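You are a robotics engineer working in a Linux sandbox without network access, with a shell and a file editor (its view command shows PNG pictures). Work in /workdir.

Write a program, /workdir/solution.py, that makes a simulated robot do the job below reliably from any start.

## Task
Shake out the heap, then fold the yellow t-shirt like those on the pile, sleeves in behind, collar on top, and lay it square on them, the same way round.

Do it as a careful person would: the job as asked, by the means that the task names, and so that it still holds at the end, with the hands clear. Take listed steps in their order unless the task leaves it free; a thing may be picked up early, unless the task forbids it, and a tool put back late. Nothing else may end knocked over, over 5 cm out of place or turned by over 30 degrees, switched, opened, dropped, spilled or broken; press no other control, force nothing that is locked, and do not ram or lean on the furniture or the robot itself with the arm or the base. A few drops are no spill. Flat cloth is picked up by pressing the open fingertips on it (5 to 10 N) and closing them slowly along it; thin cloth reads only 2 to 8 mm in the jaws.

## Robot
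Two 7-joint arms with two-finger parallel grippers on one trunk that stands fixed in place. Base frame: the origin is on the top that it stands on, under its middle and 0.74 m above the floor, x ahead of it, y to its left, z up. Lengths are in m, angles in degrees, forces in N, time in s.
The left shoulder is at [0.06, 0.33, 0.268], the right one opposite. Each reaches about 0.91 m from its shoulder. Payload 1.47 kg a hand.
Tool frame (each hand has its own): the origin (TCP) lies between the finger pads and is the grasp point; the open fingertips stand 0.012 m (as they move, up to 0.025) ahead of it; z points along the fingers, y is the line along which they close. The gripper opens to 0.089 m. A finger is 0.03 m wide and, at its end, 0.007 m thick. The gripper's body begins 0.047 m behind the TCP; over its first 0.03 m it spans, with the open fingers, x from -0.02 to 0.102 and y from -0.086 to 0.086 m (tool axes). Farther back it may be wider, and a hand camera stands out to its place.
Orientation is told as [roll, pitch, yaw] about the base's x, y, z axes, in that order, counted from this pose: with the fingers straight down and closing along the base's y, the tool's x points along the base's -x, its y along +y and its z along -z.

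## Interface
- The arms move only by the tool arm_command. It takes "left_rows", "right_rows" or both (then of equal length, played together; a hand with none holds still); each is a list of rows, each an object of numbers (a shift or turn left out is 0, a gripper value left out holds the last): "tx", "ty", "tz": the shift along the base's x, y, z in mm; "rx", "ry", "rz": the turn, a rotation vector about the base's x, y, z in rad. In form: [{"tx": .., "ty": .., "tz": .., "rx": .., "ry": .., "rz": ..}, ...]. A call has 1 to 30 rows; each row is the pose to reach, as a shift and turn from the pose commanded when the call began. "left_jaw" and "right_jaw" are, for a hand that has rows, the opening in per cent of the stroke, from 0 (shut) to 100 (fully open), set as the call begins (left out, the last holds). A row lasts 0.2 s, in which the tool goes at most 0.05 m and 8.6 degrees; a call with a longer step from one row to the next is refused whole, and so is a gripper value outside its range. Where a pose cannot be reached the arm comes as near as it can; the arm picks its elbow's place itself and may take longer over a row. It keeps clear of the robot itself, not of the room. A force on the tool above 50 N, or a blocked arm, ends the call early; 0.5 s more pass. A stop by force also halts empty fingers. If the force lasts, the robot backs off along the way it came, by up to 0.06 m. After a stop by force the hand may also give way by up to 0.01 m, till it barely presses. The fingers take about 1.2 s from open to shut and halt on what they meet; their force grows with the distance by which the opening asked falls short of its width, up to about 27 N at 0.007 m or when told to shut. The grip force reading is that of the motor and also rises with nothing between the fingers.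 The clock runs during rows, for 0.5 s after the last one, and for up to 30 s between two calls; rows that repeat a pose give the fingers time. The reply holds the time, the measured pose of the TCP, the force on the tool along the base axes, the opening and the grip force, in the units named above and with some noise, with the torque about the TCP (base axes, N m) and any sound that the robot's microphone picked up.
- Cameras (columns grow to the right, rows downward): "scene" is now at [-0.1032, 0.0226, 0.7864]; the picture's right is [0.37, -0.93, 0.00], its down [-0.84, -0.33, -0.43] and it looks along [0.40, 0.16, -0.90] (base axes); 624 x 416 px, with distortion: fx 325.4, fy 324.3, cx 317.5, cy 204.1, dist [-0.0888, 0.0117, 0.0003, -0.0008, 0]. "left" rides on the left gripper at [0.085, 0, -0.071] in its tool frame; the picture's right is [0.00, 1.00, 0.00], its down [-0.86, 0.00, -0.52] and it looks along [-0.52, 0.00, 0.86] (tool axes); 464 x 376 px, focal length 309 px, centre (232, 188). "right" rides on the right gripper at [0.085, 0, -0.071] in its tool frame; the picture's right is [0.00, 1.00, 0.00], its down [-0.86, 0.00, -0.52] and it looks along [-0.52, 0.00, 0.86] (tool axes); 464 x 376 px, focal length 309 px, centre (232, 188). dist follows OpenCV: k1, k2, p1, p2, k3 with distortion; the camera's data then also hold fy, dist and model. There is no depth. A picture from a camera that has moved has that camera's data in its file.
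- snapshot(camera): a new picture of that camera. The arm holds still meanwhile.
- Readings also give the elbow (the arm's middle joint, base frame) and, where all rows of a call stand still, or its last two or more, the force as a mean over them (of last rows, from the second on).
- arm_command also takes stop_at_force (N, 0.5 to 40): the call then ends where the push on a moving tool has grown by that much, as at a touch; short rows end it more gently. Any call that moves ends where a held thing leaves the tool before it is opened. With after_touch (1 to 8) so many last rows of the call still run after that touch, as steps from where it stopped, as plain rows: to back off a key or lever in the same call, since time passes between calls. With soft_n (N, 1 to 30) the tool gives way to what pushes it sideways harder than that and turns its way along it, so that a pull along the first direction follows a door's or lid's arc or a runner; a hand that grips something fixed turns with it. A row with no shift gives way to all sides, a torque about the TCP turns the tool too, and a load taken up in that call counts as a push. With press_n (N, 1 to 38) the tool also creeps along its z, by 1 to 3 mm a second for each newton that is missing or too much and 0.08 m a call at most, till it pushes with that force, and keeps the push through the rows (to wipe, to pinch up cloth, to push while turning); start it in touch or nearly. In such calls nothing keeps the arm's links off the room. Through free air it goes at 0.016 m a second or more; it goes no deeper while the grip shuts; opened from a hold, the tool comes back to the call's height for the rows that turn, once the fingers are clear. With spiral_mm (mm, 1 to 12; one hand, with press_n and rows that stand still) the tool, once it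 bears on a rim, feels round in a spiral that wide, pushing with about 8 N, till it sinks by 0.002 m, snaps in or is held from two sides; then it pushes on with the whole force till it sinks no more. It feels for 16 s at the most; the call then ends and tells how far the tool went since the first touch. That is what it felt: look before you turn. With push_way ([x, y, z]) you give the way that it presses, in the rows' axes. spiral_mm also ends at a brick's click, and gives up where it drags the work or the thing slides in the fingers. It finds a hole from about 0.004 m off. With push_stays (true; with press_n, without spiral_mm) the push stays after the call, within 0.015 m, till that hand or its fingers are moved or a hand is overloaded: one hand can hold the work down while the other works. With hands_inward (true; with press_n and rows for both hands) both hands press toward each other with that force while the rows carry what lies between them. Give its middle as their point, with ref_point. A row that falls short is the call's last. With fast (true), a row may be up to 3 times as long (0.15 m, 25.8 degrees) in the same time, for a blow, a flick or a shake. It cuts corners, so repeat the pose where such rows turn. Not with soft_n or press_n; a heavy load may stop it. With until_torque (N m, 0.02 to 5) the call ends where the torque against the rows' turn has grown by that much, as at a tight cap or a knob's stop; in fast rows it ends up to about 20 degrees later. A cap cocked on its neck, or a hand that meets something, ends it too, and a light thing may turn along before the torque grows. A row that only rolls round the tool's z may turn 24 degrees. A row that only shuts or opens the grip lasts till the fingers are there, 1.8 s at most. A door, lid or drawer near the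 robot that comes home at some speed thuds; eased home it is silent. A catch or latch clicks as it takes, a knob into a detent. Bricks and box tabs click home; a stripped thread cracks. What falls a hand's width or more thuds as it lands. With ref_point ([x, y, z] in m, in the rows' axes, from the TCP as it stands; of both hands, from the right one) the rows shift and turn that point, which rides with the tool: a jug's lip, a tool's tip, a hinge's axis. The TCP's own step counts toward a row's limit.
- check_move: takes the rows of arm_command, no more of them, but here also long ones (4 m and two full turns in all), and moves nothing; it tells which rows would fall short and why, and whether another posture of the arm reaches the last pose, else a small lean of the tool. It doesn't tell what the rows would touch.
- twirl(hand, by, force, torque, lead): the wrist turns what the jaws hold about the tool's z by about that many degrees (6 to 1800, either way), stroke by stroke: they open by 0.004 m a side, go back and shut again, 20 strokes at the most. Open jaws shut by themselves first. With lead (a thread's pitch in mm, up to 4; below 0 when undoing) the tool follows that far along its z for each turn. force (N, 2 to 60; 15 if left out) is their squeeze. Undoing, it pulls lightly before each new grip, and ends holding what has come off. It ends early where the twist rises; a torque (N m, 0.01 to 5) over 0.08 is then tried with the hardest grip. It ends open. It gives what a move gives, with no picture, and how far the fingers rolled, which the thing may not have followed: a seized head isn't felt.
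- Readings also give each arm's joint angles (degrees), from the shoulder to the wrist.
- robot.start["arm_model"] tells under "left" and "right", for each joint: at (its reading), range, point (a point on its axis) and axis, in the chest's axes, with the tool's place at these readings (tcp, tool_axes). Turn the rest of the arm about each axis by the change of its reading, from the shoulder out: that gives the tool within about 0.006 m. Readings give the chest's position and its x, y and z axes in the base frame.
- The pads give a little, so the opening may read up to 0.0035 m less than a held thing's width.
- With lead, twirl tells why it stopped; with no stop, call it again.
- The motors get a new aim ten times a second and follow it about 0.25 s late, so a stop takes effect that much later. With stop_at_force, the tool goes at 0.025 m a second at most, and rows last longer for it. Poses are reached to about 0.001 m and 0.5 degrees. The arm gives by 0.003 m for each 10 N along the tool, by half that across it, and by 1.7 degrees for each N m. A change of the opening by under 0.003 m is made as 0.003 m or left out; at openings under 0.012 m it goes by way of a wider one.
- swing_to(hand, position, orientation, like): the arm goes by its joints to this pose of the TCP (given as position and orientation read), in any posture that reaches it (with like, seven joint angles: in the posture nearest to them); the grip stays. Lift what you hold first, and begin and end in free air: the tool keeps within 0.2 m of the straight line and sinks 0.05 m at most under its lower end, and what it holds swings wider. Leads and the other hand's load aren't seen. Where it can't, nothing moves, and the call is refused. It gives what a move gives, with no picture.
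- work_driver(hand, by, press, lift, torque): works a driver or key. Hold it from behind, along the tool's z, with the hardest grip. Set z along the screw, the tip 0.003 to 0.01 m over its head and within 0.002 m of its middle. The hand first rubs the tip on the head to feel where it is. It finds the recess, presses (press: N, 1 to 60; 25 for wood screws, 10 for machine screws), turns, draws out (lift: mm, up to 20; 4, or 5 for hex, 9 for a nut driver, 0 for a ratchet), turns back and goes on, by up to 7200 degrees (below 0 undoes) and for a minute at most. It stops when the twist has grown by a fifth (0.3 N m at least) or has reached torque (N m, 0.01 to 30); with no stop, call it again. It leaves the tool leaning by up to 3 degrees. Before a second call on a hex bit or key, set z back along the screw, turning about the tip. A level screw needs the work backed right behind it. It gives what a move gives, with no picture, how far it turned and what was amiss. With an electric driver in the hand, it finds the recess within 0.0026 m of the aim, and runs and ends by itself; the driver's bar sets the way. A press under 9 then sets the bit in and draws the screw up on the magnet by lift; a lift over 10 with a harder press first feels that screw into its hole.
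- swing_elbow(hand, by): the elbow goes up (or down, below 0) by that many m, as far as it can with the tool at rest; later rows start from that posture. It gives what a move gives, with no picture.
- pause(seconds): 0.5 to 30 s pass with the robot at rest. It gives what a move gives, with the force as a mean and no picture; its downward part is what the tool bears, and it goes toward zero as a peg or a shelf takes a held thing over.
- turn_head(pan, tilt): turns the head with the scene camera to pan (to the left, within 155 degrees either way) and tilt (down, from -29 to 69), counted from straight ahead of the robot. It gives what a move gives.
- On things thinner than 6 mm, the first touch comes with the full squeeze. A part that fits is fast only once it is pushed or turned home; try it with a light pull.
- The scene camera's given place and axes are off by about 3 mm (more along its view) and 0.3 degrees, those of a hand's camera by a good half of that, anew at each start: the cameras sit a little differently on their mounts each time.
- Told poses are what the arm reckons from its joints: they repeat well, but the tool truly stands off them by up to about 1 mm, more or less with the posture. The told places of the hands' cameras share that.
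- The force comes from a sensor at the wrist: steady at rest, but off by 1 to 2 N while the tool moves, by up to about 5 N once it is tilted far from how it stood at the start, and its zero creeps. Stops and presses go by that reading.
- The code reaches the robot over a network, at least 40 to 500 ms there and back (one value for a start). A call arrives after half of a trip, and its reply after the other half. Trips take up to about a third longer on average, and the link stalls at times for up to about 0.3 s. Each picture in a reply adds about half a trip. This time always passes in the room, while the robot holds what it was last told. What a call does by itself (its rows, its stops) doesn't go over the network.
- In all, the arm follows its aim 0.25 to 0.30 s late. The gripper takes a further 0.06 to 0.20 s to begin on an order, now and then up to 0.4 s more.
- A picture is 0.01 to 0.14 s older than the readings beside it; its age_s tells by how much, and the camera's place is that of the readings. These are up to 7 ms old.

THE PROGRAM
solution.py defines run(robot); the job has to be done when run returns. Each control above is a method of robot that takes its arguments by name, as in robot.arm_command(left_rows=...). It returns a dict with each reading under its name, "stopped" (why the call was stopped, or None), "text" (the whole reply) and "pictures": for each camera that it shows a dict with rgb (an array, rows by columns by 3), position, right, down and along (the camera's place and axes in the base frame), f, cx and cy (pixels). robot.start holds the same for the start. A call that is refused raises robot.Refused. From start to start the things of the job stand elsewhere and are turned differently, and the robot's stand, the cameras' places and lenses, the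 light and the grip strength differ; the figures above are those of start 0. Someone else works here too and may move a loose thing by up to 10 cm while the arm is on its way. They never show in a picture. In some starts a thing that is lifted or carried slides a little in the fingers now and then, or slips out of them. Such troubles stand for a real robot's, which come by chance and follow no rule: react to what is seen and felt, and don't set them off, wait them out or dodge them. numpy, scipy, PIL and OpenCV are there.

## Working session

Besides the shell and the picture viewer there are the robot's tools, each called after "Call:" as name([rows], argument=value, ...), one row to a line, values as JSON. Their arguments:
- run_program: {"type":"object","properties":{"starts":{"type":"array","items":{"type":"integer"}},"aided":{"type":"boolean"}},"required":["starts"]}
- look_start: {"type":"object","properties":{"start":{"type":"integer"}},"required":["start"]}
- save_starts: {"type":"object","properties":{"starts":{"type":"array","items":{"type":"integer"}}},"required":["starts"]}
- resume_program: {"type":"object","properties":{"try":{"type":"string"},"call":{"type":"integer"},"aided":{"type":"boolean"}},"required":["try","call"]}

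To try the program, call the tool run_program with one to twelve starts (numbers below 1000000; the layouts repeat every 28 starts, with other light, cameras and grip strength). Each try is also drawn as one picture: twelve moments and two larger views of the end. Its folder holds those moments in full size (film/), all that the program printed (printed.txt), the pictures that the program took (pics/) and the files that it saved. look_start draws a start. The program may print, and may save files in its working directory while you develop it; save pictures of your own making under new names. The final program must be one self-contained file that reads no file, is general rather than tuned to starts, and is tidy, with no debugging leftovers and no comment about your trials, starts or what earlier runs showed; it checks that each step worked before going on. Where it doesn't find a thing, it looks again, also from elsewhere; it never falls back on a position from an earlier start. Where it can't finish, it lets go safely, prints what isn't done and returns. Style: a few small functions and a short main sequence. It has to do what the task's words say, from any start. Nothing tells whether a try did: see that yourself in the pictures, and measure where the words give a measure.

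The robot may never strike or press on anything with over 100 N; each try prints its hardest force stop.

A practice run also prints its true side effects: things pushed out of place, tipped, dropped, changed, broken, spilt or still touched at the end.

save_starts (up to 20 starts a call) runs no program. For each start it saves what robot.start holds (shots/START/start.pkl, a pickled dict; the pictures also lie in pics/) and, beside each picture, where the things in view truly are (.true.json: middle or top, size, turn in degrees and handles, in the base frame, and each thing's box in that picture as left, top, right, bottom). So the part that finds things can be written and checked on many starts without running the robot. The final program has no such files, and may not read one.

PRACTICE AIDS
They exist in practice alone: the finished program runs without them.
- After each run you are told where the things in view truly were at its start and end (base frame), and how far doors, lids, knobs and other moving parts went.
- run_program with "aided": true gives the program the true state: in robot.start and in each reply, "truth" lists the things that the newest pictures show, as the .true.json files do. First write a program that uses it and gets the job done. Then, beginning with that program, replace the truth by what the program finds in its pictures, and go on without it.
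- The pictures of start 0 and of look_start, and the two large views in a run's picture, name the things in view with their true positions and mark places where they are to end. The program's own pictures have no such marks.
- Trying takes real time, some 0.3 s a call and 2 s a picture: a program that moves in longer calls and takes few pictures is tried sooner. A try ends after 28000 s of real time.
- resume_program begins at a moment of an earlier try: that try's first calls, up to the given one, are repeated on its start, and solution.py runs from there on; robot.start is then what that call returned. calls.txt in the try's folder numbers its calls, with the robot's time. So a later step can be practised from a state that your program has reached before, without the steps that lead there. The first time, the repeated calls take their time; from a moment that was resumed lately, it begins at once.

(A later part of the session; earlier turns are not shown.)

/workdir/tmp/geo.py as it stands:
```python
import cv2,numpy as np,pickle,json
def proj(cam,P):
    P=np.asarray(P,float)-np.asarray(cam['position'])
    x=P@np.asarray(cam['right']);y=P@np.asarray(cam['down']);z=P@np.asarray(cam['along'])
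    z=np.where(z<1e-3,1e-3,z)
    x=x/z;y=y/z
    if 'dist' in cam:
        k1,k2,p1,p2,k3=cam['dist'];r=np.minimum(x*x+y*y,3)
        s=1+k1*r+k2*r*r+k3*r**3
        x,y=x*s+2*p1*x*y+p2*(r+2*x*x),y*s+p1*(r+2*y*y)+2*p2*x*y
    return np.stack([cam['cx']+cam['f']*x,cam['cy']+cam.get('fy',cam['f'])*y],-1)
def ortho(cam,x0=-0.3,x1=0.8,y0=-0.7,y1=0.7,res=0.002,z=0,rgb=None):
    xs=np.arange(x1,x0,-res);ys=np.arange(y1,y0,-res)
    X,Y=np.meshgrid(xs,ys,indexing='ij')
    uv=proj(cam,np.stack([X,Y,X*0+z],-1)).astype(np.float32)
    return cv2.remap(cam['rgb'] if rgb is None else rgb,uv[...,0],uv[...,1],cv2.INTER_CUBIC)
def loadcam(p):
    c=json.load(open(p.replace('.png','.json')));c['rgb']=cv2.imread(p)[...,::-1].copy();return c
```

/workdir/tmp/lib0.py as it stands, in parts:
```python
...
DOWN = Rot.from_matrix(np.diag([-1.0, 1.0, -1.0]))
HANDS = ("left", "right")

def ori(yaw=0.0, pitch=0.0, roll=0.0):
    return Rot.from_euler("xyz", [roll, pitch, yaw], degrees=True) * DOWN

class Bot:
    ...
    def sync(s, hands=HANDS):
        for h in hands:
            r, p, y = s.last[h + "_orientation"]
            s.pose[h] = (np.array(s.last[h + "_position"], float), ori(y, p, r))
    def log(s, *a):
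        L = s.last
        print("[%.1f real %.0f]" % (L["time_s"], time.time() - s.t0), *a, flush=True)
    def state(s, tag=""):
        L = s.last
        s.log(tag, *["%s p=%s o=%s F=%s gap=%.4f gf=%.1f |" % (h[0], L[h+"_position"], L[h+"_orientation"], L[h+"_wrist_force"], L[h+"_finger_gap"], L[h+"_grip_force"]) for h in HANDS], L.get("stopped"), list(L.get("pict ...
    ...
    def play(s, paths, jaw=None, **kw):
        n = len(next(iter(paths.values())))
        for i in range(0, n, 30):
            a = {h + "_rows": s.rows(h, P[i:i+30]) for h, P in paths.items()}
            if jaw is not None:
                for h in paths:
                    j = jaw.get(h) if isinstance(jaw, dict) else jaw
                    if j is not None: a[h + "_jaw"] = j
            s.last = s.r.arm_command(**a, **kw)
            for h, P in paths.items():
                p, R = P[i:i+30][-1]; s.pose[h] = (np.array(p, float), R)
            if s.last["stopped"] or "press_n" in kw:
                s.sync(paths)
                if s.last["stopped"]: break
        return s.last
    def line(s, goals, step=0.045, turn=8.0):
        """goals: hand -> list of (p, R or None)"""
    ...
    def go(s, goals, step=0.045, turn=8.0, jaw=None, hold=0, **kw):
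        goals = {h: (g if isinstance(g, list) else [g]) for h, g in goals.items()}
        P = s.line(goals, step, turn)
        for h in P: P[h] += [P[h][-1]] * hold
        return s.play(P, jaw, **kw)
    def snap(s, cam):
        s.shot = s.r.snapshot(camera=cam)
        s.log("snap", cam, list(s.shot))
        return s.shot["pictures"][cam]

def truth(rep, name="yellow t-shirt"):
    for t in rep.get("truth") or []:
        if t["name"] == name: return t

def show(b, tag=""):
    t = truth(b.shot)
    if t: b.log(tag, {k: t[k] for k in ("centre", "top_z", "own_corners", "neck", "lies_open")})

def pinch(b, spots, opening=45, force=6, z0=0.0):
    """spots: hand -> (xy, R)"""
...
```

```bash
cd /workdir; ls runs/007_start27/pics; cat runs/007_start27/calls.txt; head -c 1500 runs/007_start27/printed.txt; python3 -c "
import cv2,numpy as np,glob
a=[cv2.imread(sorted(glob.glob(f'runs/007_start{s}/pics/*scene.png'))[2]) for s in (20,27)]
a=[cv2.resize(i[0:300,220:520],None,fx=3,fy=3,interpolation=cv2.INTER_CUBIC) for i in a]
b=[cv2.resize(cv2.imread(sorted(glob.glob(f'runs/007_start{s}/pics/*right.png'))[1]),(900,729),interpolation=cv2.INTER_CUBIC) for s in (20,27)]
cv2.imwrite('tmp/a.png',np.vstack([np.hstack(a),np.hstack(b)]))"
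```

```text
000_left.json
000_left.png
000_right.json
000_right.png
000_scene.json
000_scene.png
009_scene.json
009_scene.png
011_scene.json
011_scene.png
013_scene.json
013_scene.png
020_right.json
020_right.png
023_scene.json
023_scene.png
1 2.5 s arm_command
2 4.4 s arm_command
3 6.9 s arm_command
4 7.8 s arm_command
5 11.2 s arm_command
6 12.5 s turn_head
7 12.7 s snapshot
8 15.1 s arm_command
9 15.3 s snapshot
10 16.6 s arm_command
11 16.8 s snapshot
12 22.9 s arm_command
13 25.2 s arm_command
14 26.6 s arm_command
15 29.8 s arm_command
16 30.0 s snapshot
17 32.9 s arm_command
18 34.3 s turn_head
19 34.5 s snapshot
[2.5 real 6] above l p=[0.445, 0.006, 0.0365] o=[0.0, 0.2, -11.0] F=[0.1, -0.1, 0.2] gap=0.0400 gf=0.1 | r p=[0.4336, -0.1818, 0.0369] o=[-0.1, 0.3, -11.0] F=[0.1, 0.2, 1.3] gap=0.0404 gf=0.1 | None []
[4.4 real 21] pressed l p=[0.4459, 0.0057, 0.0281] o=[-0.3, 0.0, -11.0] F=[-0.8, 0.0, 5.2] gap=0.0404 gf=0.6 | r p=[0.4339, -0.181, 0.0333] o=[0.2, 0.3, -10.9] F=[-0.2, -0.2, 5.1] gap=0.0408 gf=0.3 | None []
[6.9 real 47] shut l p=[0.4469, 0.0057, 0.0286] o=[-0.1, -0.1, -10.9] F=[0.3, 0.1, 6.3] gap=0.0029 gf=28.0 | r p=[0.4348, -0.1808, 0.0327] o=[0.4, 0.2, -11.0] F=[0.1, 0.7, 6.7] gap=0.0044 gf=17.0 | None []
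[7.8 real 59] again l p=[0.4469, 0.0057, 0.0286] o=[-0.1, -0.1, -10.9] F=[0.6, -0.1, 6.5] gap=0.0029 gf=28.0 | r p=[0.4348, -0.1808, 0.0327] o=[0.4, 0.2, -11.0] F=[0.0, 0.7, 6.6] gap=0.0044 gf=16.3 | None []
[11.2 real 90] up l p=[0.4954, 0.1117, 0.4968] o=[-1.0, 0.2, -0.5] F=[-0.5, -17.1, 0.2] gap=0.0032 gf=27.4 | r p=[0.4972, -0.2398, 0.498] o=[0.3, -0.3, 0.5] F=[0.0, 17.0, -0.6] gap=0.0052 gf=27.9 | None []
[12.5 real 102] snap scene ['stopped', 'text', 'taken', 'truth', 'pictures']
[12.5 real 102]  {'centre': [0.487, -0.126, 0.402], 'top_z': 0.488, 'own_corners': [[0.512, -0.179, 0.272], [0.525, -0.135, 0.309], [0.51, 0.116, 0.465], [0.481, -0.241, 0.442]], 'neck': [0.441, -0.059, 0.305], 'lies_open': 0.19}
[15.1 real 119] stretched l p=[0.4948, 0.1077, 0.4973] o=[-1.1, 0.3, -0.4] F=[-0.7, -12.3, -0.2] gap=0.0032 gf=28.0 | r p=[0.4965, -0.2349, 0.4989] o=[0.9, -0.3, 0
```

View /workdir/tmp/a.png

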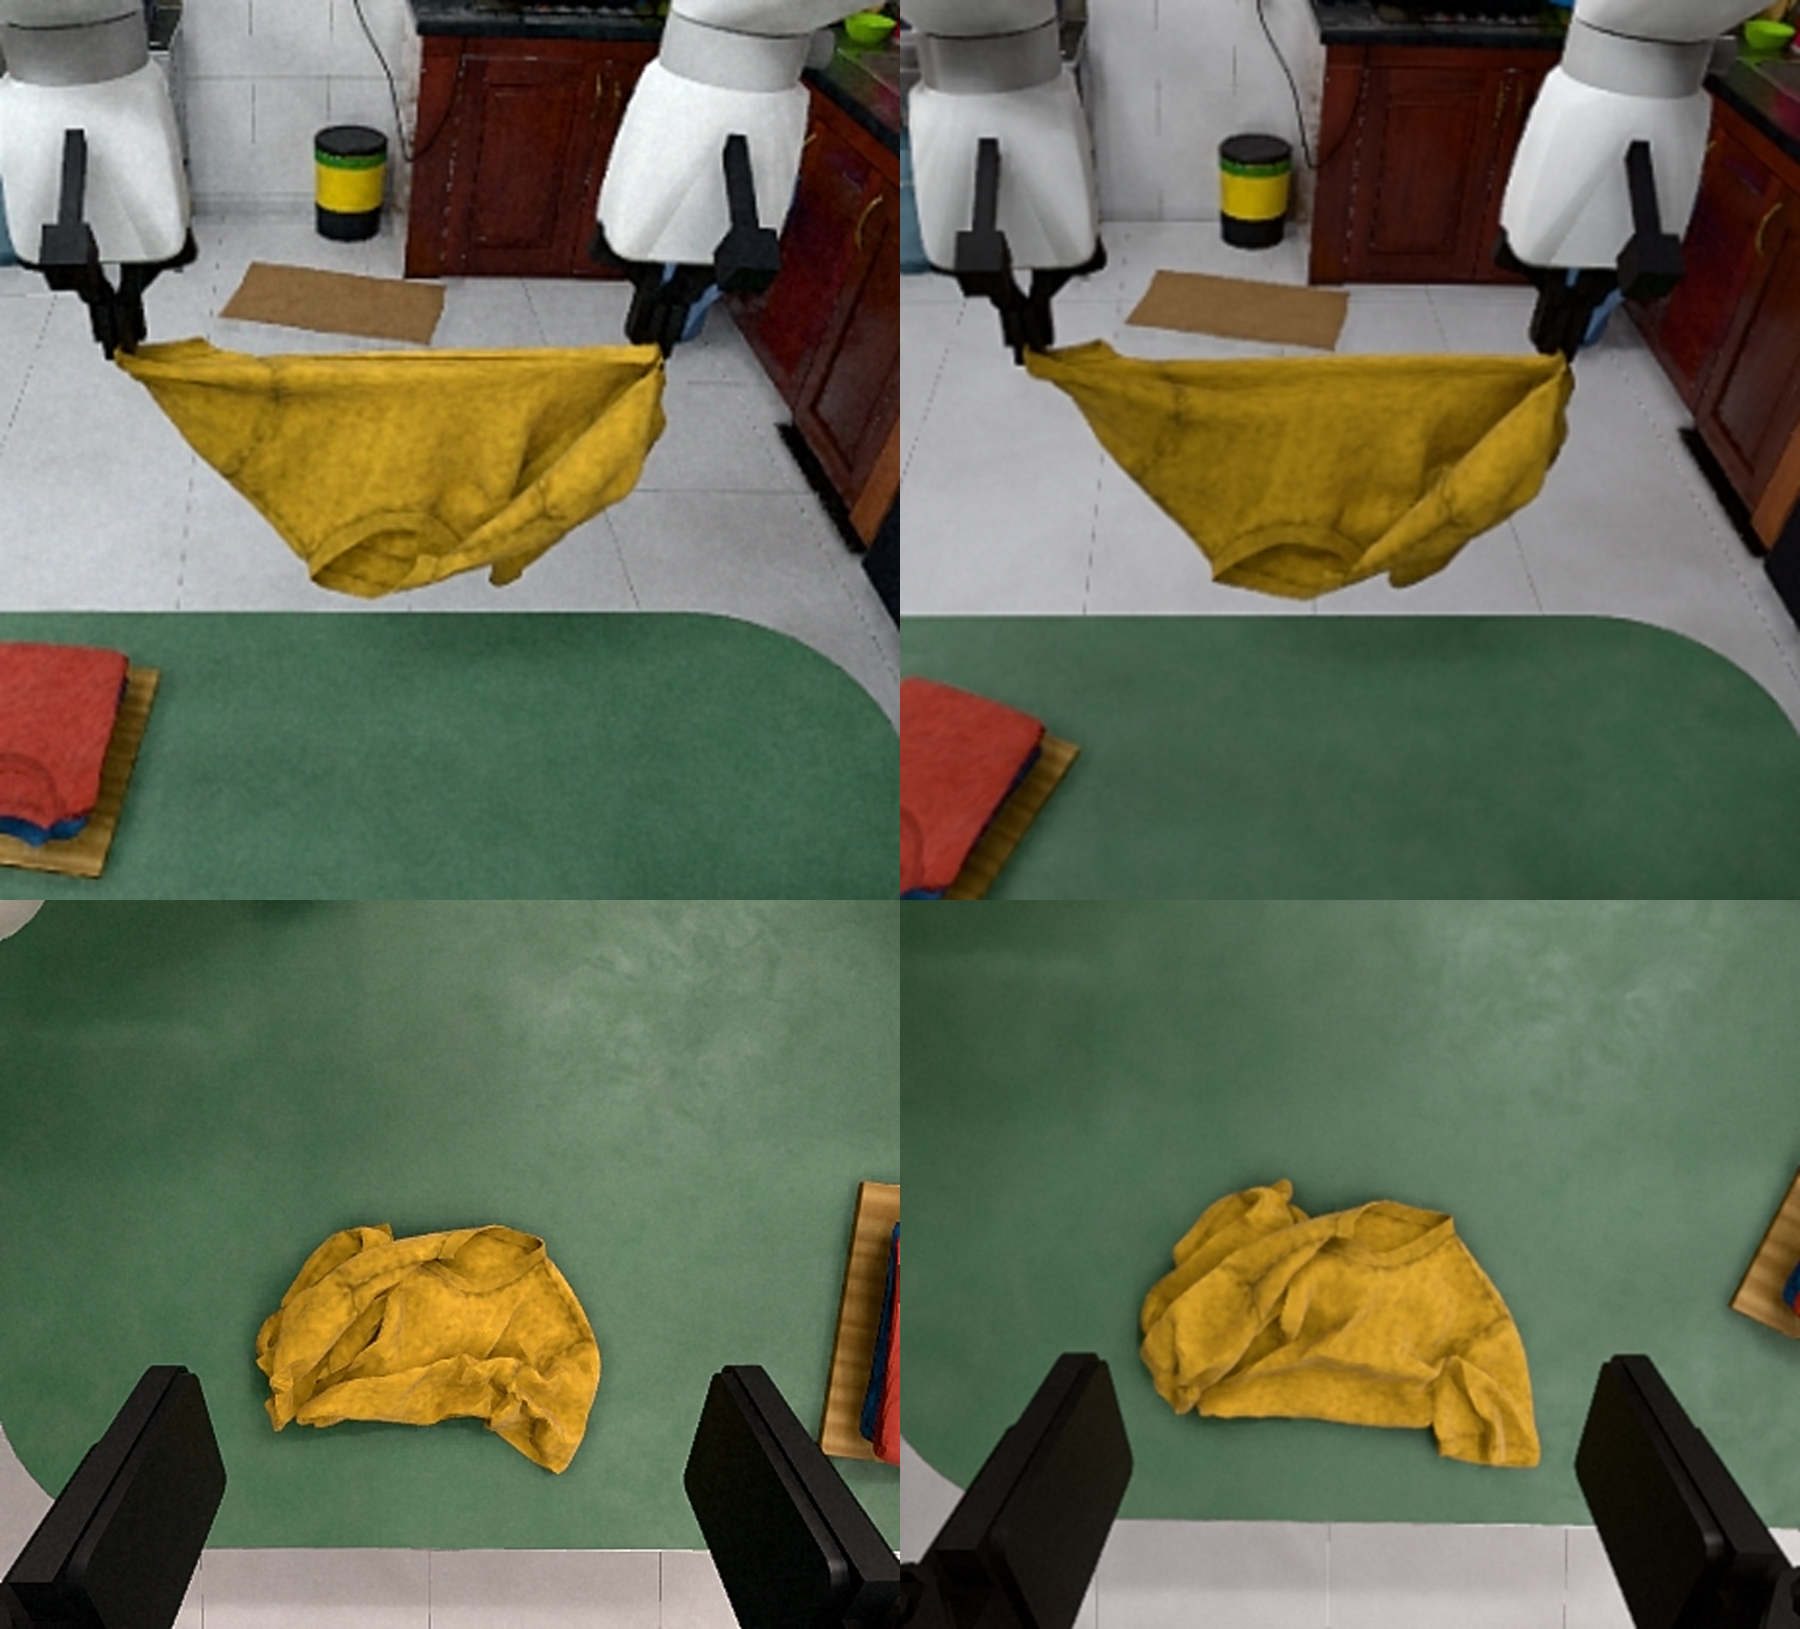

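```bash
cd /workdir; python3 - <<'EOF'
s=open('tmp/lib0.py').read()
s=s.replace('''print("[%.1f real %.0f]" % (L["time_s"], time.time() - s.t0), *a, flush=True)''','''print("[%.1f real %.0f]" % (L["time_s"], time.time() - s.t0), *a, flush=True, file=LOG)''')
s=s.replace('HANDS = ("left", "right")','HANDS = ("left", "right")\nLOG = open("log.txt", "w")')
s=s.replace('''            for h, P in paths.items():
                p, R = P[i:i+30][-1]; s.pose[h] = (np.array(p, float), R)
''','''            extra = [l for l in s.last["text"].splitlines() if not l.startswith(("time_s", "left_", "right_", "chest", "head", "left joints", "right joints", "truth"))]
            if extra: s.log("   TEXT", extra)
            for h, P in paths.items():
                p, R = P[i:i+30][-1]; s.pose[h] = (np.array(p, float), R)
                if np.linalg.norm(s.last[h + "_position"] - s.pose[h][0]) > 0.012:
                    s.log("   OFF", h, s.last[h + "_position"], p); s.sync([h])
''')
s=s.replace('''        s.log("snap", cam, list(s.shot))\n''','')
s+='''
def stretch(b, upto, force=2.5):
    L, R = b.pose["left"][0], b.pose["right"][0]
    u = (L - R) / np.linalg.norm(L - R); m = (L + R) / 2
    b.go({"left": (m + u * upto / 2, None), "right": (m - u * upto / 2, None)}, step=0.01, stop_at_force=force)
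    b.state("stretched %.3f" % np.linalg.norm(b.pose["left"][0] - b.pose["right"][0]))
    b.go({"left": (b.pose["left"][0] - u * 0.006, None), "right": (b.pose["right"][0] + u * 0.006, None)})
    b.state("eased")
'''
open('tmp/lib0.py','w').write(s)
EOF
cat tmp/lib0.py > solution.py; cat >> solution.py <<'EOF'

def run(robot):
    b = Bot(robot)
    y = truth(robot.start)
    oc = np.array(y["own_corners"]); c = np.array(y["centre"])
    sl, sr = oc[2], oc[3]
    var = {0.484: 0, 0.413: 1, 0.5: 2, 0.437: 3}[round(c[0], 3)]
    u = (sl - sr); u[2] = 0; u /= np.linalg.norm(u)
    n = np.array([u[1], -u[0], 0])
    yaw = np.degrees(np.arctan2(u[1], u[0])) - 90
    pr = sr + 0.03 * n - 0.002 * u
    pl = sl + 0.005 * u - 0.012 * n
    pinch(b, {"right": (pr, ori(yaw)), "left": (pl, ori(yaw))})
    b.go({"left": [([0.5, 0.05, 0.25], ori()), ([0.5, 0.0, 0.50], ori())], "right": [([0.5, -0.2, 0.25], ori()), ([0.5, -0.3, 0.50], ori())]})
    b.state("up")
    b.last = robot.turn_head(pan=-10, tilt=45)
    stretch(b, 0.6)
    b.snap("scene"); show(b)
    L, R = b.pose["left"][0], b.pose["right"][0]
    amp = np.array([[0, 0, 0.05], [0.05, 0, 0], [0, 0, 0.09], [0.09, 0, 0.0]][var])
    seq = [0.5, 0.5, -0.5, -0.5, 0.5, 0.5, -0.5, -0.5, 0.5, 0.5, 0, 0, 0, 0]
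    b.play({"left": [(L + amp * k, ori()) for k in seq], "right": [(R + amp * k, ori()) for k in seq]}, fast=True)
    b.state("shaken")
    b.snap("scene"); show(b)
    L, R = b.pose["left"][0], b.pose["right"][0]
    half = (L - R) / 2; half[0] = half[2] = 0
    y0 = -0.19
    path = [[0.25, y0, 0.45], [0.25, y0, 0.30], [0.56, y0, 0.04]] if var < 2 else [[0.64, y0, 0.45], [0.64, y0, 0.30], [0.28, y0, 0.04]]
    b.go({"left": [(np.array(p) + half, None) for p in path], "right": [(np.array(p) - half, None) for p in path]})
    b.state("laid")
    b.go({h: (b.pose[h][0], None) for h in HANDS}, jaw=50)
    b.go({h: (b.pose[h][0] + [0, 0, 0.1], None) for h in HANDS})
    Rv = ori(0, 31); off = Rv.apply([0.085, 0, -0.071])
    b.go({"left": ([0.45, 0.45, 0.3], None), "right": (np.array([0.45, y0, 0.55]) - off, Rv)}, jaw=100)
    b.snap("right"); show(b)
EOF
```

```text
(no output)
```

Call:
run_program(starts=[20,27,23,3], aided=true)

```text
start 20: the program ran to its end; ended at 36 s after 15 calls; force stops 0; side effects: none; picture: runs/008_start20/film.png
truly, at the start (base frame, m): yellow t-shirt middle [0.484, -0.093, 0.028], its own corners (two of the hem, then the upper outer ends) [[0.545, -0.119, 0.002], [0.527, -0.029, 0.002], [0.5, 0.002, 0.001], [0.518, -0.18, 0.001]], the middle of its top edge [0.388, -0.061, 0.002], 20% lying open; folded red t-shirt middle [0.524, 0.258, 0.039], turned 84.0 degrees; folded blue t-shirt middle [0.515, 0.272, 0.018], turned 81.0 degrees; bamboo board middle [0.518, 0.262, 0.004], turned 82.0 degrees
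truly, at the end (base frame, m): yellow t-shirt middle [0.473, -0.199, 0.006], its own corners (two of the hem, then the upper outer ends) [[0.316, -0.384, 0.002], [0.288, -0.075, 0.002], [0.565, 0.028, 0.003], [0.496, -0.42, 0.009]], the middle of its top edge [0.427, -0.174, 0.006], 65% lying open; folded red t-shirt middle [0.524, 0.258, 0.039], turned 84.0 degrees; folded blue t-shirt middle [0.515, 0.272, 0.018], turned 81.0 degrees; bamboo board middle [0.518, 0.262, 0.004], turned 82.0 degrees

start 27: the program ran to its end; ended at 34 s after 15 calls; force stops 0; side effects: none; picture: runs/008_start27/film.png
truly, at the start (base frame, m): yellow t-shirt middle [0.413, -0.088, 0.028], its own corners (two of the hem, then the upper outer ends) [[0.464, -0.13, 0.002], [0.473, -0.038, 0.002], [0.456, -0.001, 0.001], [0.421, -0.181, 0.001]], the middle of its top edge [0.33, -0.029, 0.002], 20% lying open; folded red t-shirt middle [0.466, 0.262, 0.039], turned 66.0 degrees; folded blue t-shirt middle [0.461, 0.268, 0.018], turned 64.0 degrees; bamboo board middle [0.461, 0.268, 0.004], turned 65.0 degrees
truly, at the end (base frame, m): yellow t-shirt middle [0.479, -0.199, 0.007], its own corners (two of the hem, then the upper outer ends) [[0.323, -0.369, 0.002], [0.332, -0.079, 0.002], [0.571, 0.029, 0.001], [0.496, -0.424, 0.012]], the middle of its top edge [0.427, -0.179, 0.006], 64% lying open; folded red t-shirt middle [0.466, 0.262, 0.039], turned 66.0 degrees; folded blue t-shirt middle [0.461, 0.268, 0.018], turned 64.0 degrees; bamboo board middle [0.461, 0.268, 0.004], turned 65.0 degrees

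start 23: the program ran to its end; ended at 34 s after 15 calls; force stops 0; side effects: none; picture: runs/008_start23/film.png
truly, at the start (base frame, m): yellow t-shirt middle [0.5, -0.009, 0.028], its own corners (two of the hem, then the upper outer ends) [[0.563, -0.026, 0.002], [0.534, 0.06, 0.002], [0.503, 0.087, 0.001], [0.545, -0.091, 0.001]], the middle of its top edge [0.4, 0.01, 0.002], 20% lying open; folded red t-shirt middle [0.516, 0.275, 0.039], turned 81.0 degrees; folded blue t-shirt middle [0.507, 0.289, 0.018], turned 78.0 degrees; bamboo board middle [0.51, 0.28, 0.004], turned 79.0 degrees
truly, at the end (base frame, m): yellow t-shirt middle [0.465, -0.005, 0.015], its own corners (two of the hem, then the upper outer ends) [[0.531, -0.21, 0.002], [0.529, 0.055, 0.002], [0.415, 0.164, 0.039], [0.448, -0.204, 0.001]], the middle of its top edge [0.496, 0.02, 0.011], 38% lying open; folded red t-shirt middle [0.516, 0.275, 0.039], turned 81.0 degrees; folded blue t-shirt middle [0.507, 0.289, 0.018], turned 78.0 degrees; bamboo board middle [0.51, 0.28, 0.004], turned 79.0 degrees

start 3: the program ran to its end; ended at 33 s after 15 calls; force stops 0; side effects: none; picture: runs/008_start3/film.png
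truly, at the start (base frame, m): yellow t-shirt middle [0.437, -0.016, 0.028], its own corners (two of the hem, then the upper outer ends) [[0.5, -0.033, 0.002], [0.471, 0.054, 0.002], [0.44, 0.08, 0.001], [0.482, -0.098, 0.001]], the middle of its top edge [0.337, 0.003, 0.002], 20% lying open; folded red t-shirt middle [0.459, 0.33, 0.039], turned 109.0 degrees; folded blue t-shirt middle [0.446, 0.331, 0.018], turned 107.0 degrees; bamboo board middle [0.451, 0.331, 0.004], turned 108.0 degrees
truly, at the end (base frame, m): yellow t-shirt middle [0.515, -0.088, 0.014], its own corners (two of the hem, then the upper outer ends) [[0.585, -0.294, 0.002], [0.563, -0.027, 0.002], [0.532, 0.163, 0.001], [0.486, -0.294, 0.001]], the middle of its top edge [0.534, -0.066, 0.002], 43% lying open; folded red t-shirt middle [0.459, 0.33, 0.039], turned 109.0 degrees; folded blue t-shirt middle [0.446, 0.331, 0.018], turned 107.0 degrees; bamboo board middle [0.451, 0.331, 0.004], turned 108.0 degrees
```

```bash
cd /workdir; ls runs/008_start20; cat runs/008_start2[03]/log.txt | cut -c1-330;  python3 -c "
import cv2,numpy as np,glob
a=[cv2.imread(sorted(glob.glob(f'runs/008_start{s}/pics/*scene.png'))[2]) for s in (20,27,23,3)]
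a=[cv2.resize(i[0:376,90:554],None,fx=1,fy=1,interpolation=cv2.INTER_CUBIC) for i in a]
b=[cv2.imread(sorted(glob.glob(f'runs/008_start{s}/pics/*right.png'))[1]) for s in (20,27,23,3)]
cv2.imwrite('tmp/a.png',np.vstack([np.hstack(a),np.hstack(b)]))"
```

```text
calls.txt
film
film.png
log.txt
pics
printed.txt
solution.py
[2.6 real 6] above l p=[0.4873, 0.006, 0.0352] o=[0.2, -0.1, 5.8] F=[0.1, 0.0, 0.2] gap=0.0399 gf=0.1 | r p=[0.5477, -0.1783, 0.0364] o=[0.1, 0.0, 5.8] F=[-0.1, -0.1, 0.4] gap=0.0396 gf=0.0 | None []
[4.8 real 20] pressed l p=[0.488, 0.0045, 0.0274] o=[-0.2, -0.2, 5.7] F=[-0.6, 0.1, 4.4] gap=0.0403 gf=0.7 | r p=[0.5485, -0.1782, 0.0313] o=[0.3, 0.0, 5.8] F=[-0.7, 0.2, 5.1] gap=0.0399 gf=0.9 | None []
[7.3 real 40] shut l p=[0.4888, 0.0046, 0.0282] o=[-0.4, -0.2, 5.8] F=[0.9, -0.5, 5.7] gap=0.0036 gf=23.1 | r p=[0.5485, -0.1773, 0.0309] o=[0.0, 0.0, 5.8] F=[0.3, 0.4, 5.4] gap=0.0033 gf=23.1 | None []
[10.8 real 64]    TEXT ['left hand out of reach, approached as far as the arm can: row 12 (row 12: the arm is stretched; short by 0.028 m and 0.0 degrees)']
[10.8 real 64]    OFF left [0.4983, 0.007, 0.4679] [0.5 0.  0.5]
[10.8 real 64] up l p=[0.4983, 0.007, 0.4679] o=[0.2, 0.3, 0.1] F=[0.2, -0.1, -0.5] gap=0.0036 gf=22.7 | r p=[0.499, -0.301, 0.4959] o=[0.1, 0.0, 0.1] F=[0.0, -0.1, -0.2] gap=0.0033 gf=22.6 | None []
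[15.9 real 93]    TEXT ["stopped in row 7 (left hand): the force on the tool changed by as much as was asked; the commanded pose now lies on the row's line, as far along as the tool got"]
[15.9 real 93]    OFF left [0.498, 0.064, 0.4621] [0.49749779 0.15186887 0.45275247]
[15.9 real 93]    OFF right [0.4996, -0.3585, 0.5021] [ 0.50080221 -0.44486887  0.51514753]
[15.9 real 93] stretched 0.424 l p=[0.498, 0.064, 0.4621] o=[0.1, 0.3, 0.1] F=[0.3, -2.0, 0.0] gap=0.0036 gf=23.0 | r p=[0.4996, -0.3585, 0.5021] o=[0.2, 0.0, 0.1] F=[-0.8, 1.5, -0.2] gap=0.0033 gf=22.6 | stopped in row 7 (left hand): the force on the tool changed by as much as was asked; the commanded pose now lies on the row's
[17.1 real 100] eased l p=[0.4981, 0.0582, 0.4625] o=[0.6, 0.3, -0.2] F=[0.2, -1.0, -0.3] gap=0.0036 gf=23.1 | r p=[0.4996, -0.3533, 0.5015] o=[0.2, -0.1, 0.0] F=[-0.1, 0.7, -0.1] gap=0.0033 gf=23.4 | None []
[17.1 real 103]  {'centre': [0.49, -0.166, 0.366], 'top_z': 0.488, 'own_corners': [[0.501, -0.347, 0.209], [0.492, -0.045, 0.169], [0.508, 0.06, 0.435], [0.494, -0.375, 0.433]], 'neck': [0.477, -0.145, 0.324], 'lies_open': 0.15}
[21.5 real 122] shaken l p=[0.4977, 0.0585, 0.4627] o=[0.4, -0.2, -0.2] F=[0.2, -1.2, -0.3] gap=0.0036 gf=22.1 | r p=[0.5001, -0.3532, 0.5014] o=[-0.2, 0.1, -0.4] F=[0.0, 1.0, -0.1] gap=0.0033 gf=23.3 | None []
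[21.5 real 124]  {'centre': [0.491, -0.165, 0.366], 'top_z': 0.488, 'own_corners': [[0.501, -0.347, 0.209], [0.491, -0.045, 0.17], [0.508, 0.06, 0.435], [0.495, -0.375, 0.433]], 'neck': [0.479, -0.146, 0.324], 'lies_open': 0.15}
[27.6 real 158] laid l p=[0.5601, 0.0164, 0.0391] o=[0.4, -0.2, -0.2] F=[-0.1, -1.2, -0.1] gap=0.0040 gf=23.0 | r p=[0.561, -0.3965, 0.0417] o=[-0.2, 0.1, -0.3] F=[-0.5, 0.8, 0.4] gap=0.0033 gf=23.2 | None []
[35.6 real 183]    TEXT ['right hand out of reach, approached as far as the arm can: row 11 (row 11: joint 1 at its end (1 is at the shoulder); short by 0.019 m and 2.0 degrees)']
[35.6 real 183]    OFF right [0.4898, -0.201, 0.4299] [ 0.48629152 -0.19        0.44536289]
[35.6 real 184]  {'centre': [0.473, -0.199, 0.006], 'top_z': 0.034, 'own_corners': [[0.316, -0.384, 0.002], [0.288, -0.075, 0.002], [0.565, 0.028, 0.003], [0.496, -0.42, 0.009]], 'neck': [0.427, -0.174, 0.006], 'lies_open': 0.65}
[2.5 real 6] above l p=[0.4903, 0.0897, 0.0359] o=[0.1, -0.1, 13.4] F=[0.3, 0.4, 0.6] gap=0.0400 gf=0.0 | r p=[0.5742, -0.0863, 0.0361] o=[-0.2, 0.1, 13.2] F=[0.4, -0.1, 0.2] gap=0.0400 gf=0.0 | None []
[4.6 real 19] pressed l p=[0.4903, 0.0884, 0.0283] o=[-0.3, -0.1, 13.4] F=[0.0, 0.3, 5.2] gap=0.0403 gf=0.6 | r p=[0.5757, -0.0856, 0.0311] o=[0.3, -0.1, 13.3] F=[-0.8, -0.2, 5.9] gap=0.0403 gf=0.3 | None []
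[7.1 real 41] shut l p=[0.4913, 0.0885, 0.0291] o=[-0.2, -0.2, 13.4] F=[-0.6, -0.1, 5.9] gap=0.0029 gf=24.9 | r p=[0.5756, -0.0848, 0.0298] o=[0.0, 0.0, 13.3] F=[-0.5, 0.4, 6.1] gap=0.0026 gf=25.2 | None []
[11.9 real 75]    TEXT ['left hand out of reach, approached as far as the arm can: row 12 (row 12: the arm is stretched; short by 0.029 m and 0.0 degrees)']
[11.9 real 75]    OFF left [0.4981, 0.0068, 0.4679] [0.5 0.  0.5]
[11.9 real 75] up l p=[0.4981, 0.0068, 0.4679] o=[0.3, 0.1, 0.0] F=[0.1, -0.2, -0.3] gap=0.0029 gf=25.1 | r p=[0.4994, -0.3013, 0.4968] o=[0.2, 0.1, 0.2] F=[0.1, 0.0, 0.3] gap=0.0026 gf=25.0 | None []
[17.4 real 103]    TEXT ["stopped in row 8 (left hand): the force on the tool changed by as much as was asked; the commanded pose now lies on the row's line, as far along as the tool got"]
[17.4 real 103]    OFF left [0.4981, 0.0744, 0.4603] [0.49720223 0.15176563 0.45273247]
[17.4 real 103]    OFF right [0.4991, -0.3692, 0.5035] [ 0.50089777 -0.44496563  0.51516753]
[17.4 real 103] stretched 0.446 l p=[0.4981, 0.0744, 0.4603] o=[0.1, 0.2, 0.1] F=[0.0, -1.9, 0.0] gap=0.0029 gf=24.9 | r p=[0.4991, -0.3692, 0.5035] o=[0.2, 0.1, 0.2] F=[0.0, 2.1, -0.4] gap=0.0026 gf=25.0 | stopped in row 8 (left hand): the force on the tool changed by as much as was asked; the commanded pose now lies on the row
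[18.4 real 108] eased l p=[0.4985, 0.069, 0.4617] o=[0.2, 0.1, 0.1] F=[0.0, -1.2, -0.4] gap=0.0029 gf=24.7 | r p=[0.4992, -0.3633, 0.5035] o=[0.1, 0.1, 0.2] F=[0.0, 1.3, -0.2] gap=0.0026 gf=25.4 | None []
[18.4 real 111]  {'centre': [0.498, -0.168, 0.365], 'top_z': 0.488, 'own_corners': [[0.506, -0.348, 0.209], [0.51, -0.044, 0.173], [0.506, 0.069, 0.433], [0.494, -0.38, 0.43]], 'neck': [0.489, -0.153, 0.315], 'lies_open': 0.17}
[25.4 real 146]    TEXT ['left hand out of reach, approached as far as the arm can: row 9 (row 9: the arm is stretched; short by 0.003 m and 0.0 degrees)']
[25.4 real 146]    OFF left [0.4982, 0.069, 0.504] [0.49813696 0.06843269 0.46092435]
[25.4 real 146]    OFF right [0.4996, -0.3643, 0.5488] [ 0.49906304 -0.36323269  0.50287565]
[25.4 real 146] shaken l p=[0.4982, 0.069, 0.504] o=[-0.1, -0.1, -0.2] F=[-0.3, -1.0, -0.3] gap=0.0029 gf=24.5 | r p=[0.4996, -0.3643, 0.5488] o=[-0.2, 0.1, -0.2] F=[0.1, 1.4, -0.3] gap=0.0026 gf=25.1 | None []
[25.4 real 149]  {'centre': [0.498, -0.169, 0.41], 'top_z': 0.533, 'own_corners': [[0.507, -0.348, 0.255], [0.508, -0.046, 0.216], [0.506, 0.07, 0.475], [0.495, -0.38, 0.475]], 'neck': [0.489, -0.154, 0.359], 'lies_open': 0.16}
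[27.0 real 158]    TEXT ['left hand out of reach, approached as far as the arm can: row 1 (row 1: the arm is stretched; short by 0.036 m and 0.0 degrees)']
[27.0 real 158]    OFF left [0.5005, 0.0678, 0.5011] [0.28    0.02665 0.04   ]
[27.0 real 158]    OFF right [0.5341, -0.3729, 0.5234] [ 0.28    -0.40665  0.04   ]
[27.0 real 158] laid l p=[0.5005, 0.0678, 0.5011] o=[0.0, 0.0, -0.3] F=[0.4, -1.8, -0.1] gap=0.0029 gf=24.8 | r p=[0.5341, -0.3729, 0.5234] o=[-0.2, 0.1, -0.1] F=[-0.2, 2.5, 0.2] gap=0.0026 gf=25.5 | None []
[30.0 real 177]    TEXT ['left hand out of reach, approached as far as the arm can: row 1 (row 1: the arm is stretched; short by 0.033 m and 0.0 degrees)', 'right hand out of reach, approached as far as the arm can: row 1 (row 1: the arm is stretched; short by 0.026 m and 0.0 degrees)']
[30.0 real 177]    OFF left [0.5007, 0.0691, 0.5014] [0.5005 0.0678 0.6011]
[30.0 real 177]    OFF right [0.534, -0.3736, 0.5308] [ 0.5341 -0.3729  0.6234]
[33.0 real 180]    TEXT ['right hand out of reach, approached as far as the arm can: row 5 (row 5: joint 7 at its end (1 is at the shoulder); short by 0.02 m and 3.0 degrees)']
[33.0 real 180]    OFF left [0.475, 0.2587, 0.4012] [0.45 0.45 0.3 ]
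[33.0 real 180]    OFF right [0.5134, -0.3009, 0.4945] [ 0.48629152 -0.19        0.44536289]
[33.0 real 182]  {'centre': [0.465, -0.005, 0.015], 'top_z': 0.047, 'own_corners': [[0.531, -0.21, 0.002], [0.529, 0.055, 0.002], [0.415, 0.164, 0.039], [0.448, -0.204, 0.001]], 'neck': [0.496, 0.02, 0.011], 'lies_open': 0.38}
```

View /workdir/tmp/a.png

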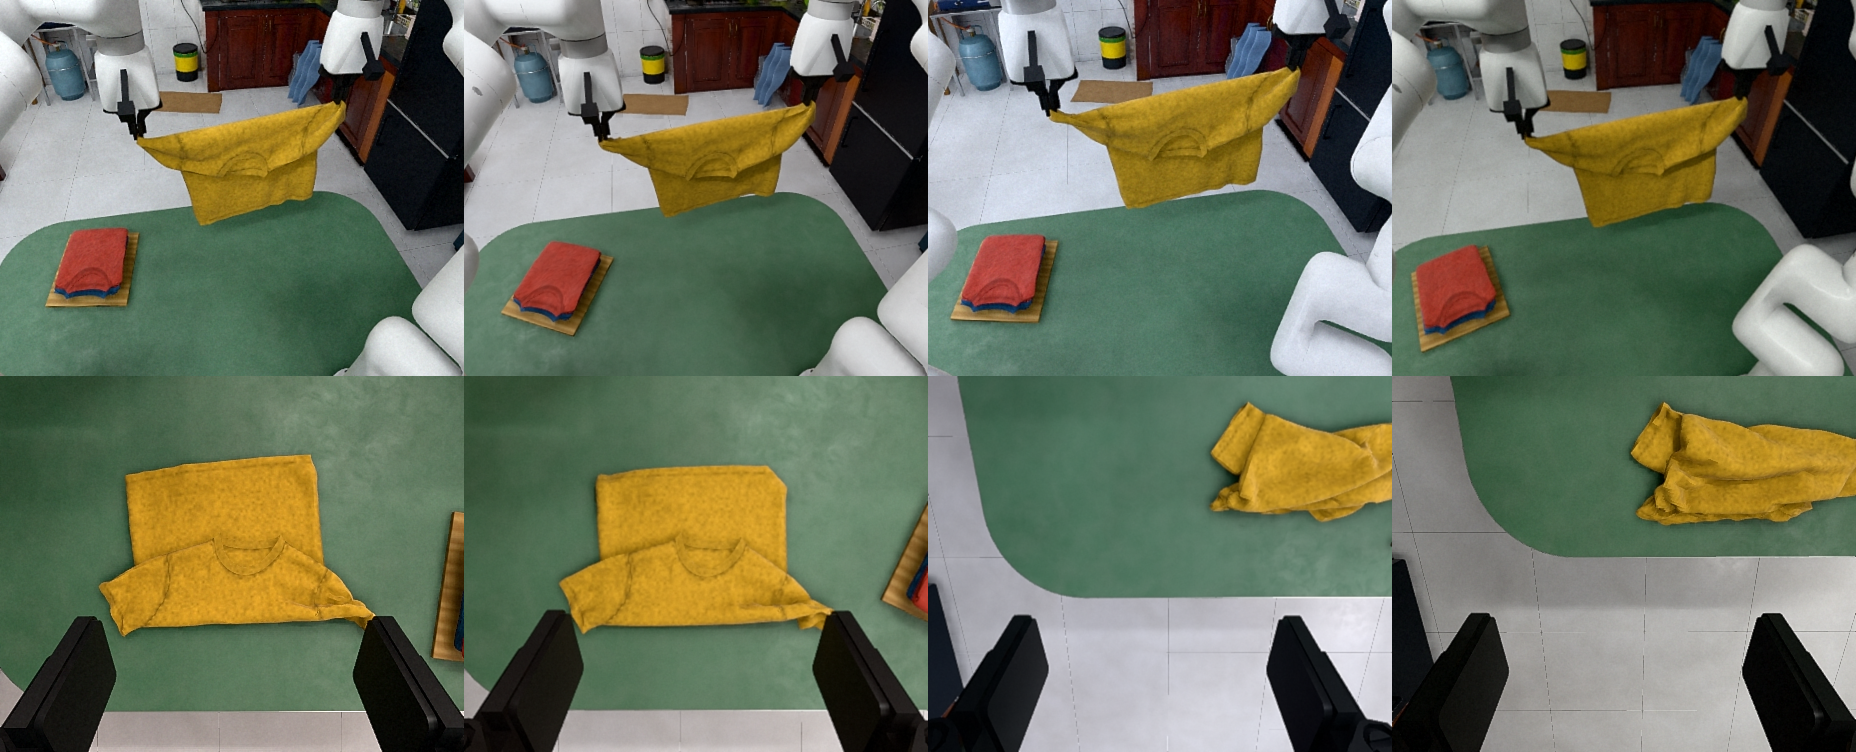

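```bash
cd /workdir; python3 -c "
import sys;sys.path.insert(0,'tmp')
from geo import *
import glob
o=[]
for s in (20,27):
    c=loadcam(sorted(glob.glob(f'runs/008_start{s}/pics/*right.png'))[1])
    im=ortho(c,0.22,0.66,-0.5,0.1,0.0006,0.005)[...,::-1].copy()
    for g in np.arange(-0.5,0.7,0.05):
        cv2.line(im,(0,int((0.66-g)/0.0006)),(12,int((0.66-g)/0.0006)),(255,255,255),1); cv2.putText(im,'%.2f'%g,(14,int((0.66-g)/0.0006)+4),0,0.4,(255,255,255))
        cv2.line(im,(int((0.1-g)/0.0006),0),(int((0.1-g)/0.0006),12),(255,255,255),1); cv2.putText(im,'%.2f'%g,(int((0.1-g)/0.0006)-18,26),0,0.4,(255,255,255))
    o.append(im)
cv2.imwrite('tmp/a.png',np.hstack(o))"
```

```text
(no output)
```

View /workdir/tmp/a.png

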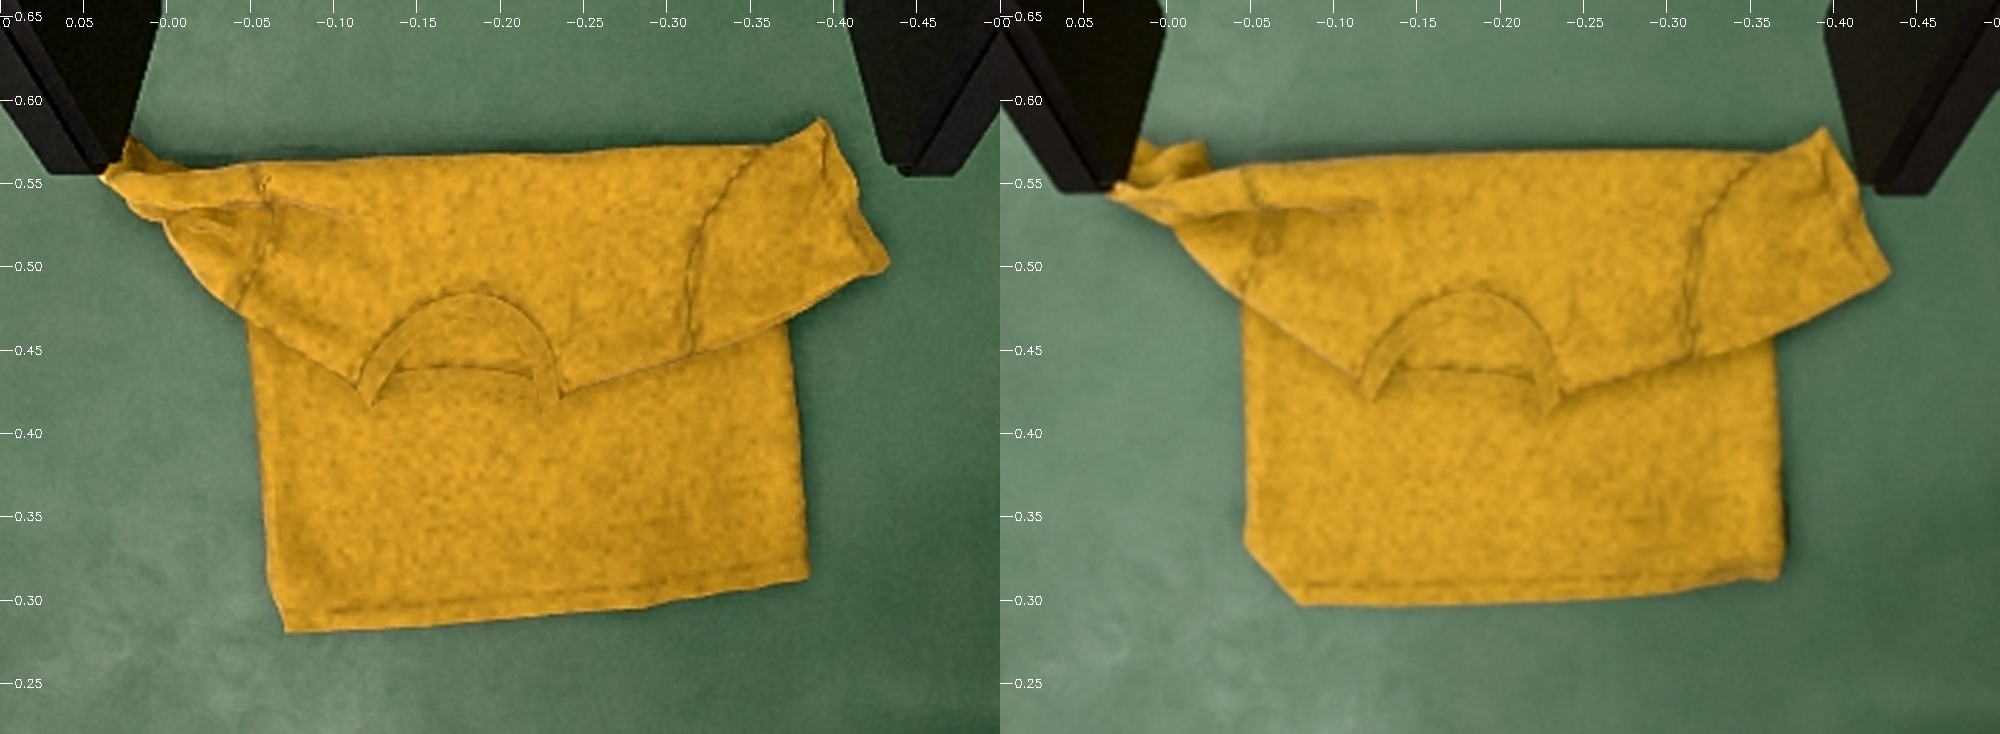

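```bash
cd /workdir; cat > tmp/fit_table.py <<'EOF'
import sys;sys.path.insert(0,'tmp')
from geo import *
from scipy.optimize import least_squares
def sd(P,cx,cy,th,a,b,r):
    c,s=np.cos(th),np.sin(th)
    u=(P[:,0]-cx)*c+(P[:,1]-cy)*s; v=-(P[:,0]-cx)*s+(P[:,1]-cy)*c
    qx=np.abs(u)-a+r;qy=np.abs(v)-b+r
    return np.hypot(np.maximum(qx,0),np.maximum(qy,0))+np.minimum(np.maximum(qx,qy),0)-r
out={}
for i in range(28):
    d=pickle.load(open(f'shots/{i}/start.pkl','rb'))
    t={a['name']:a for a in json.load(open(f'shots/{i}/pics/000_scene.true.json'))['things']}
    res=0.004
    o=ortho(d['pictures']['scene'],-0.7,1.1,-0.9,0.9,res).astype(int)
    g=((o[...,1]-o[...,0]>14)&(o[...,1]>o[...,2])).astype(np.uint8)
    g=cv2.morphologyEx(g,cv2.MORPH_OPEN,np.ones((5,5)))
    n,l,st,_=cv2.connectedComponentsWithStats(g);g=(l==1+np.argmax(st[1:,4])).astype(np.uint8)
    c=max(cv2.findContours(g,cv2.RETR_EXTERNAL,cv2.CHAIN_APPROX_NONE)[0],key=len)[:,0]
    P=np.stack([1.1-c[:,1]*res,0.9-c[:,0]*res],1)
    best=None
    for th in np.radians([45,90,135]):
      for cx in (0,0.15,0.3):
       for cy in (-0.15,0.1):
        def f(p):
            s=sd(P,*p,0.6,0.4,0.15); return np.where(s>0,3*s,np.tanh(s/0.01)*0.01)
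        r=least_squares(f,[cx,cy,th])
        if best is None or r.cost<best.cost:best=r
    s=sd(P,*best.x,0.6,0.4,0.15);Q=P[abs(s)<0.015]
    r=least_squares(lambda p:np.r_[sd(Q,*p),0.01*(p[3]-0.6),0.01*(p[4]-0.4)],[*best.x,0.6,0.4,0.15],loss='soft_l1',f_scale=0.003)
    out[i]=dict(table=list(best.x),board=[*t['bamboo board']['centre'][:2],t['bamboo board']['yaw']],pile=[*t['folded red t-shirt']['centre'][:2],t['folded red t-shirt']['yaw']],heap=t['yellow t-shirt']['centre'][:2])
    print(i,np.round(best.x[:2],3),np.degrees(best.x[2]).round(1),np.round(r.x[3:],3),len(Q))
json.dump(out,open('tmp/layouts.json','w'))
ims=[]
for i in range(28):
    L=out[i];res=0.005
    X,Y=np.meshgrid(np.arange(1.0,-0.8,-res),np.arange(0.85,-0.85,-res),indexing='ij');P=np.stack([X.ravel(),Y.ravel()],1)
    im=np.full((len(P),3),230,np.uint8)
    im[sd(P,*L['table'],0.6,0.4,0.15)<0]=(90,150,90)
    b=L['board'];im[sd(P,b[0],b[1],np.radians(b[2]),0.11,0.125,0.001)<0]=(60,60,200)
    for c,r in (((0.06,0.33),0.066),((0.06,-0.33),0.066),((0,0),0.055)): im[np.hypot(*(P-c).T)<r]=(30,30,30)
    im=im.reshape(*X.shape,3).copy()
    T=np.array([(0,.057),(-.03,.137),(-.08,.25),(-.165,.215),(-.155,.16),(-.43,.16)]);T=np.vstack([T,T[::-1]*[1,-1]])+[-0.3,0.55]
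    cv2.polylines(im,[np.int32(np.stack([(0.85-T[:,1])/res,(1.0-T[:,0])/res],1))],True,(0,150,220),2)
    cv2.putText(im,str(i),(10,30),0,1,(0,0,255),2);ims.append(im)
cv2.imwrite('tmp/a.png',cv2.resize(np.vstack([np.hstack(ims[r*7:r*7+7]) for r in range(4)]),None,fx=0.8,fy=0.8,interpolation=cv2.INTER_AREA))
EOF
python3 tmp/fit_table.py
```

```text
0 [0.129 0.164] 45.0 [0.595 0.394 0.173] 391
1 [0.134 0.092] 45.0 [0.6   0.398 0.179] 389
2 [0.166 0.2  ] 45.1 [0.594 0.397 0.177] 428
3 [0.278 0.011] 89.7 [0.598 0.395 0.171] 492
4 [0.135 0.099] 45.2 [0.6   0.395 0.173] 401
5 [0.324 0.056] 90.1 [0.596 0.4   0.17 ] 475
6 [0.166 0.132] 45.2 [0.597 0.396 0.178] 430
7 [0.235 0.056] 44.8 [0.602 0.399 0.178] 396
8 [ 0.317 -0.147] 134.7 [0.593 0.395 0.172] 400
9 [ 0.324 -0.036] 90.0 [0.596 0.395 0.175] 655
10 [0.127 0.169] 45.5 [0.6   0.396 0.176] 419
11 [0.162 0.127] 45.4 [0.593 0.394 0.177] 464
12 [0.194 0.097] 45.2 [0.593 0.396 0.176] 338
13 [0.096 0.13 ] 45.3 [0.6   0.396 0.175] 390
14 [0.274 0.102] 45.0 [0.596 0.396 0.173] 398
15 [0.168 0.134] 44.6 [0.598 0.396 0.173] 351
16 [0.329 0.158] 89.7 [0.598 0.398 0.176] 484
17 [0.271 0.17 ] 45.2 [0.597 0.396 0.177] 437
18 [0.204 0.165] 45.2 [0.596 0.397 0.173] 488
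19 [0.025 0.063] 45.0 [0.601 0.399 0.181] 410
20 [ 0.336 -0.032] 89.9 [0.6   0.397 0.174] 571
21 [0.271 0.094] 44.9 [0.599 0.398 0.177] 453
22 [0.091 0.065] 44.9 [0.599 0.397 0.179] 392
23 [ 0.325 -0.047] 90.7 [0.598 0.397 0.175] 490
24 [0.17  0.135] 44.8 [0.599 0.397 0.175] 428
25 [0.096 0.061] 45.5 [0.598 0.397 0.175] 446
26 [0.059 0.096] 45.2 [0.599 0.397 0.177] 369
27 [ 0.329 -0.042] 89.9 [0.598 0.397 0.176] 702
```

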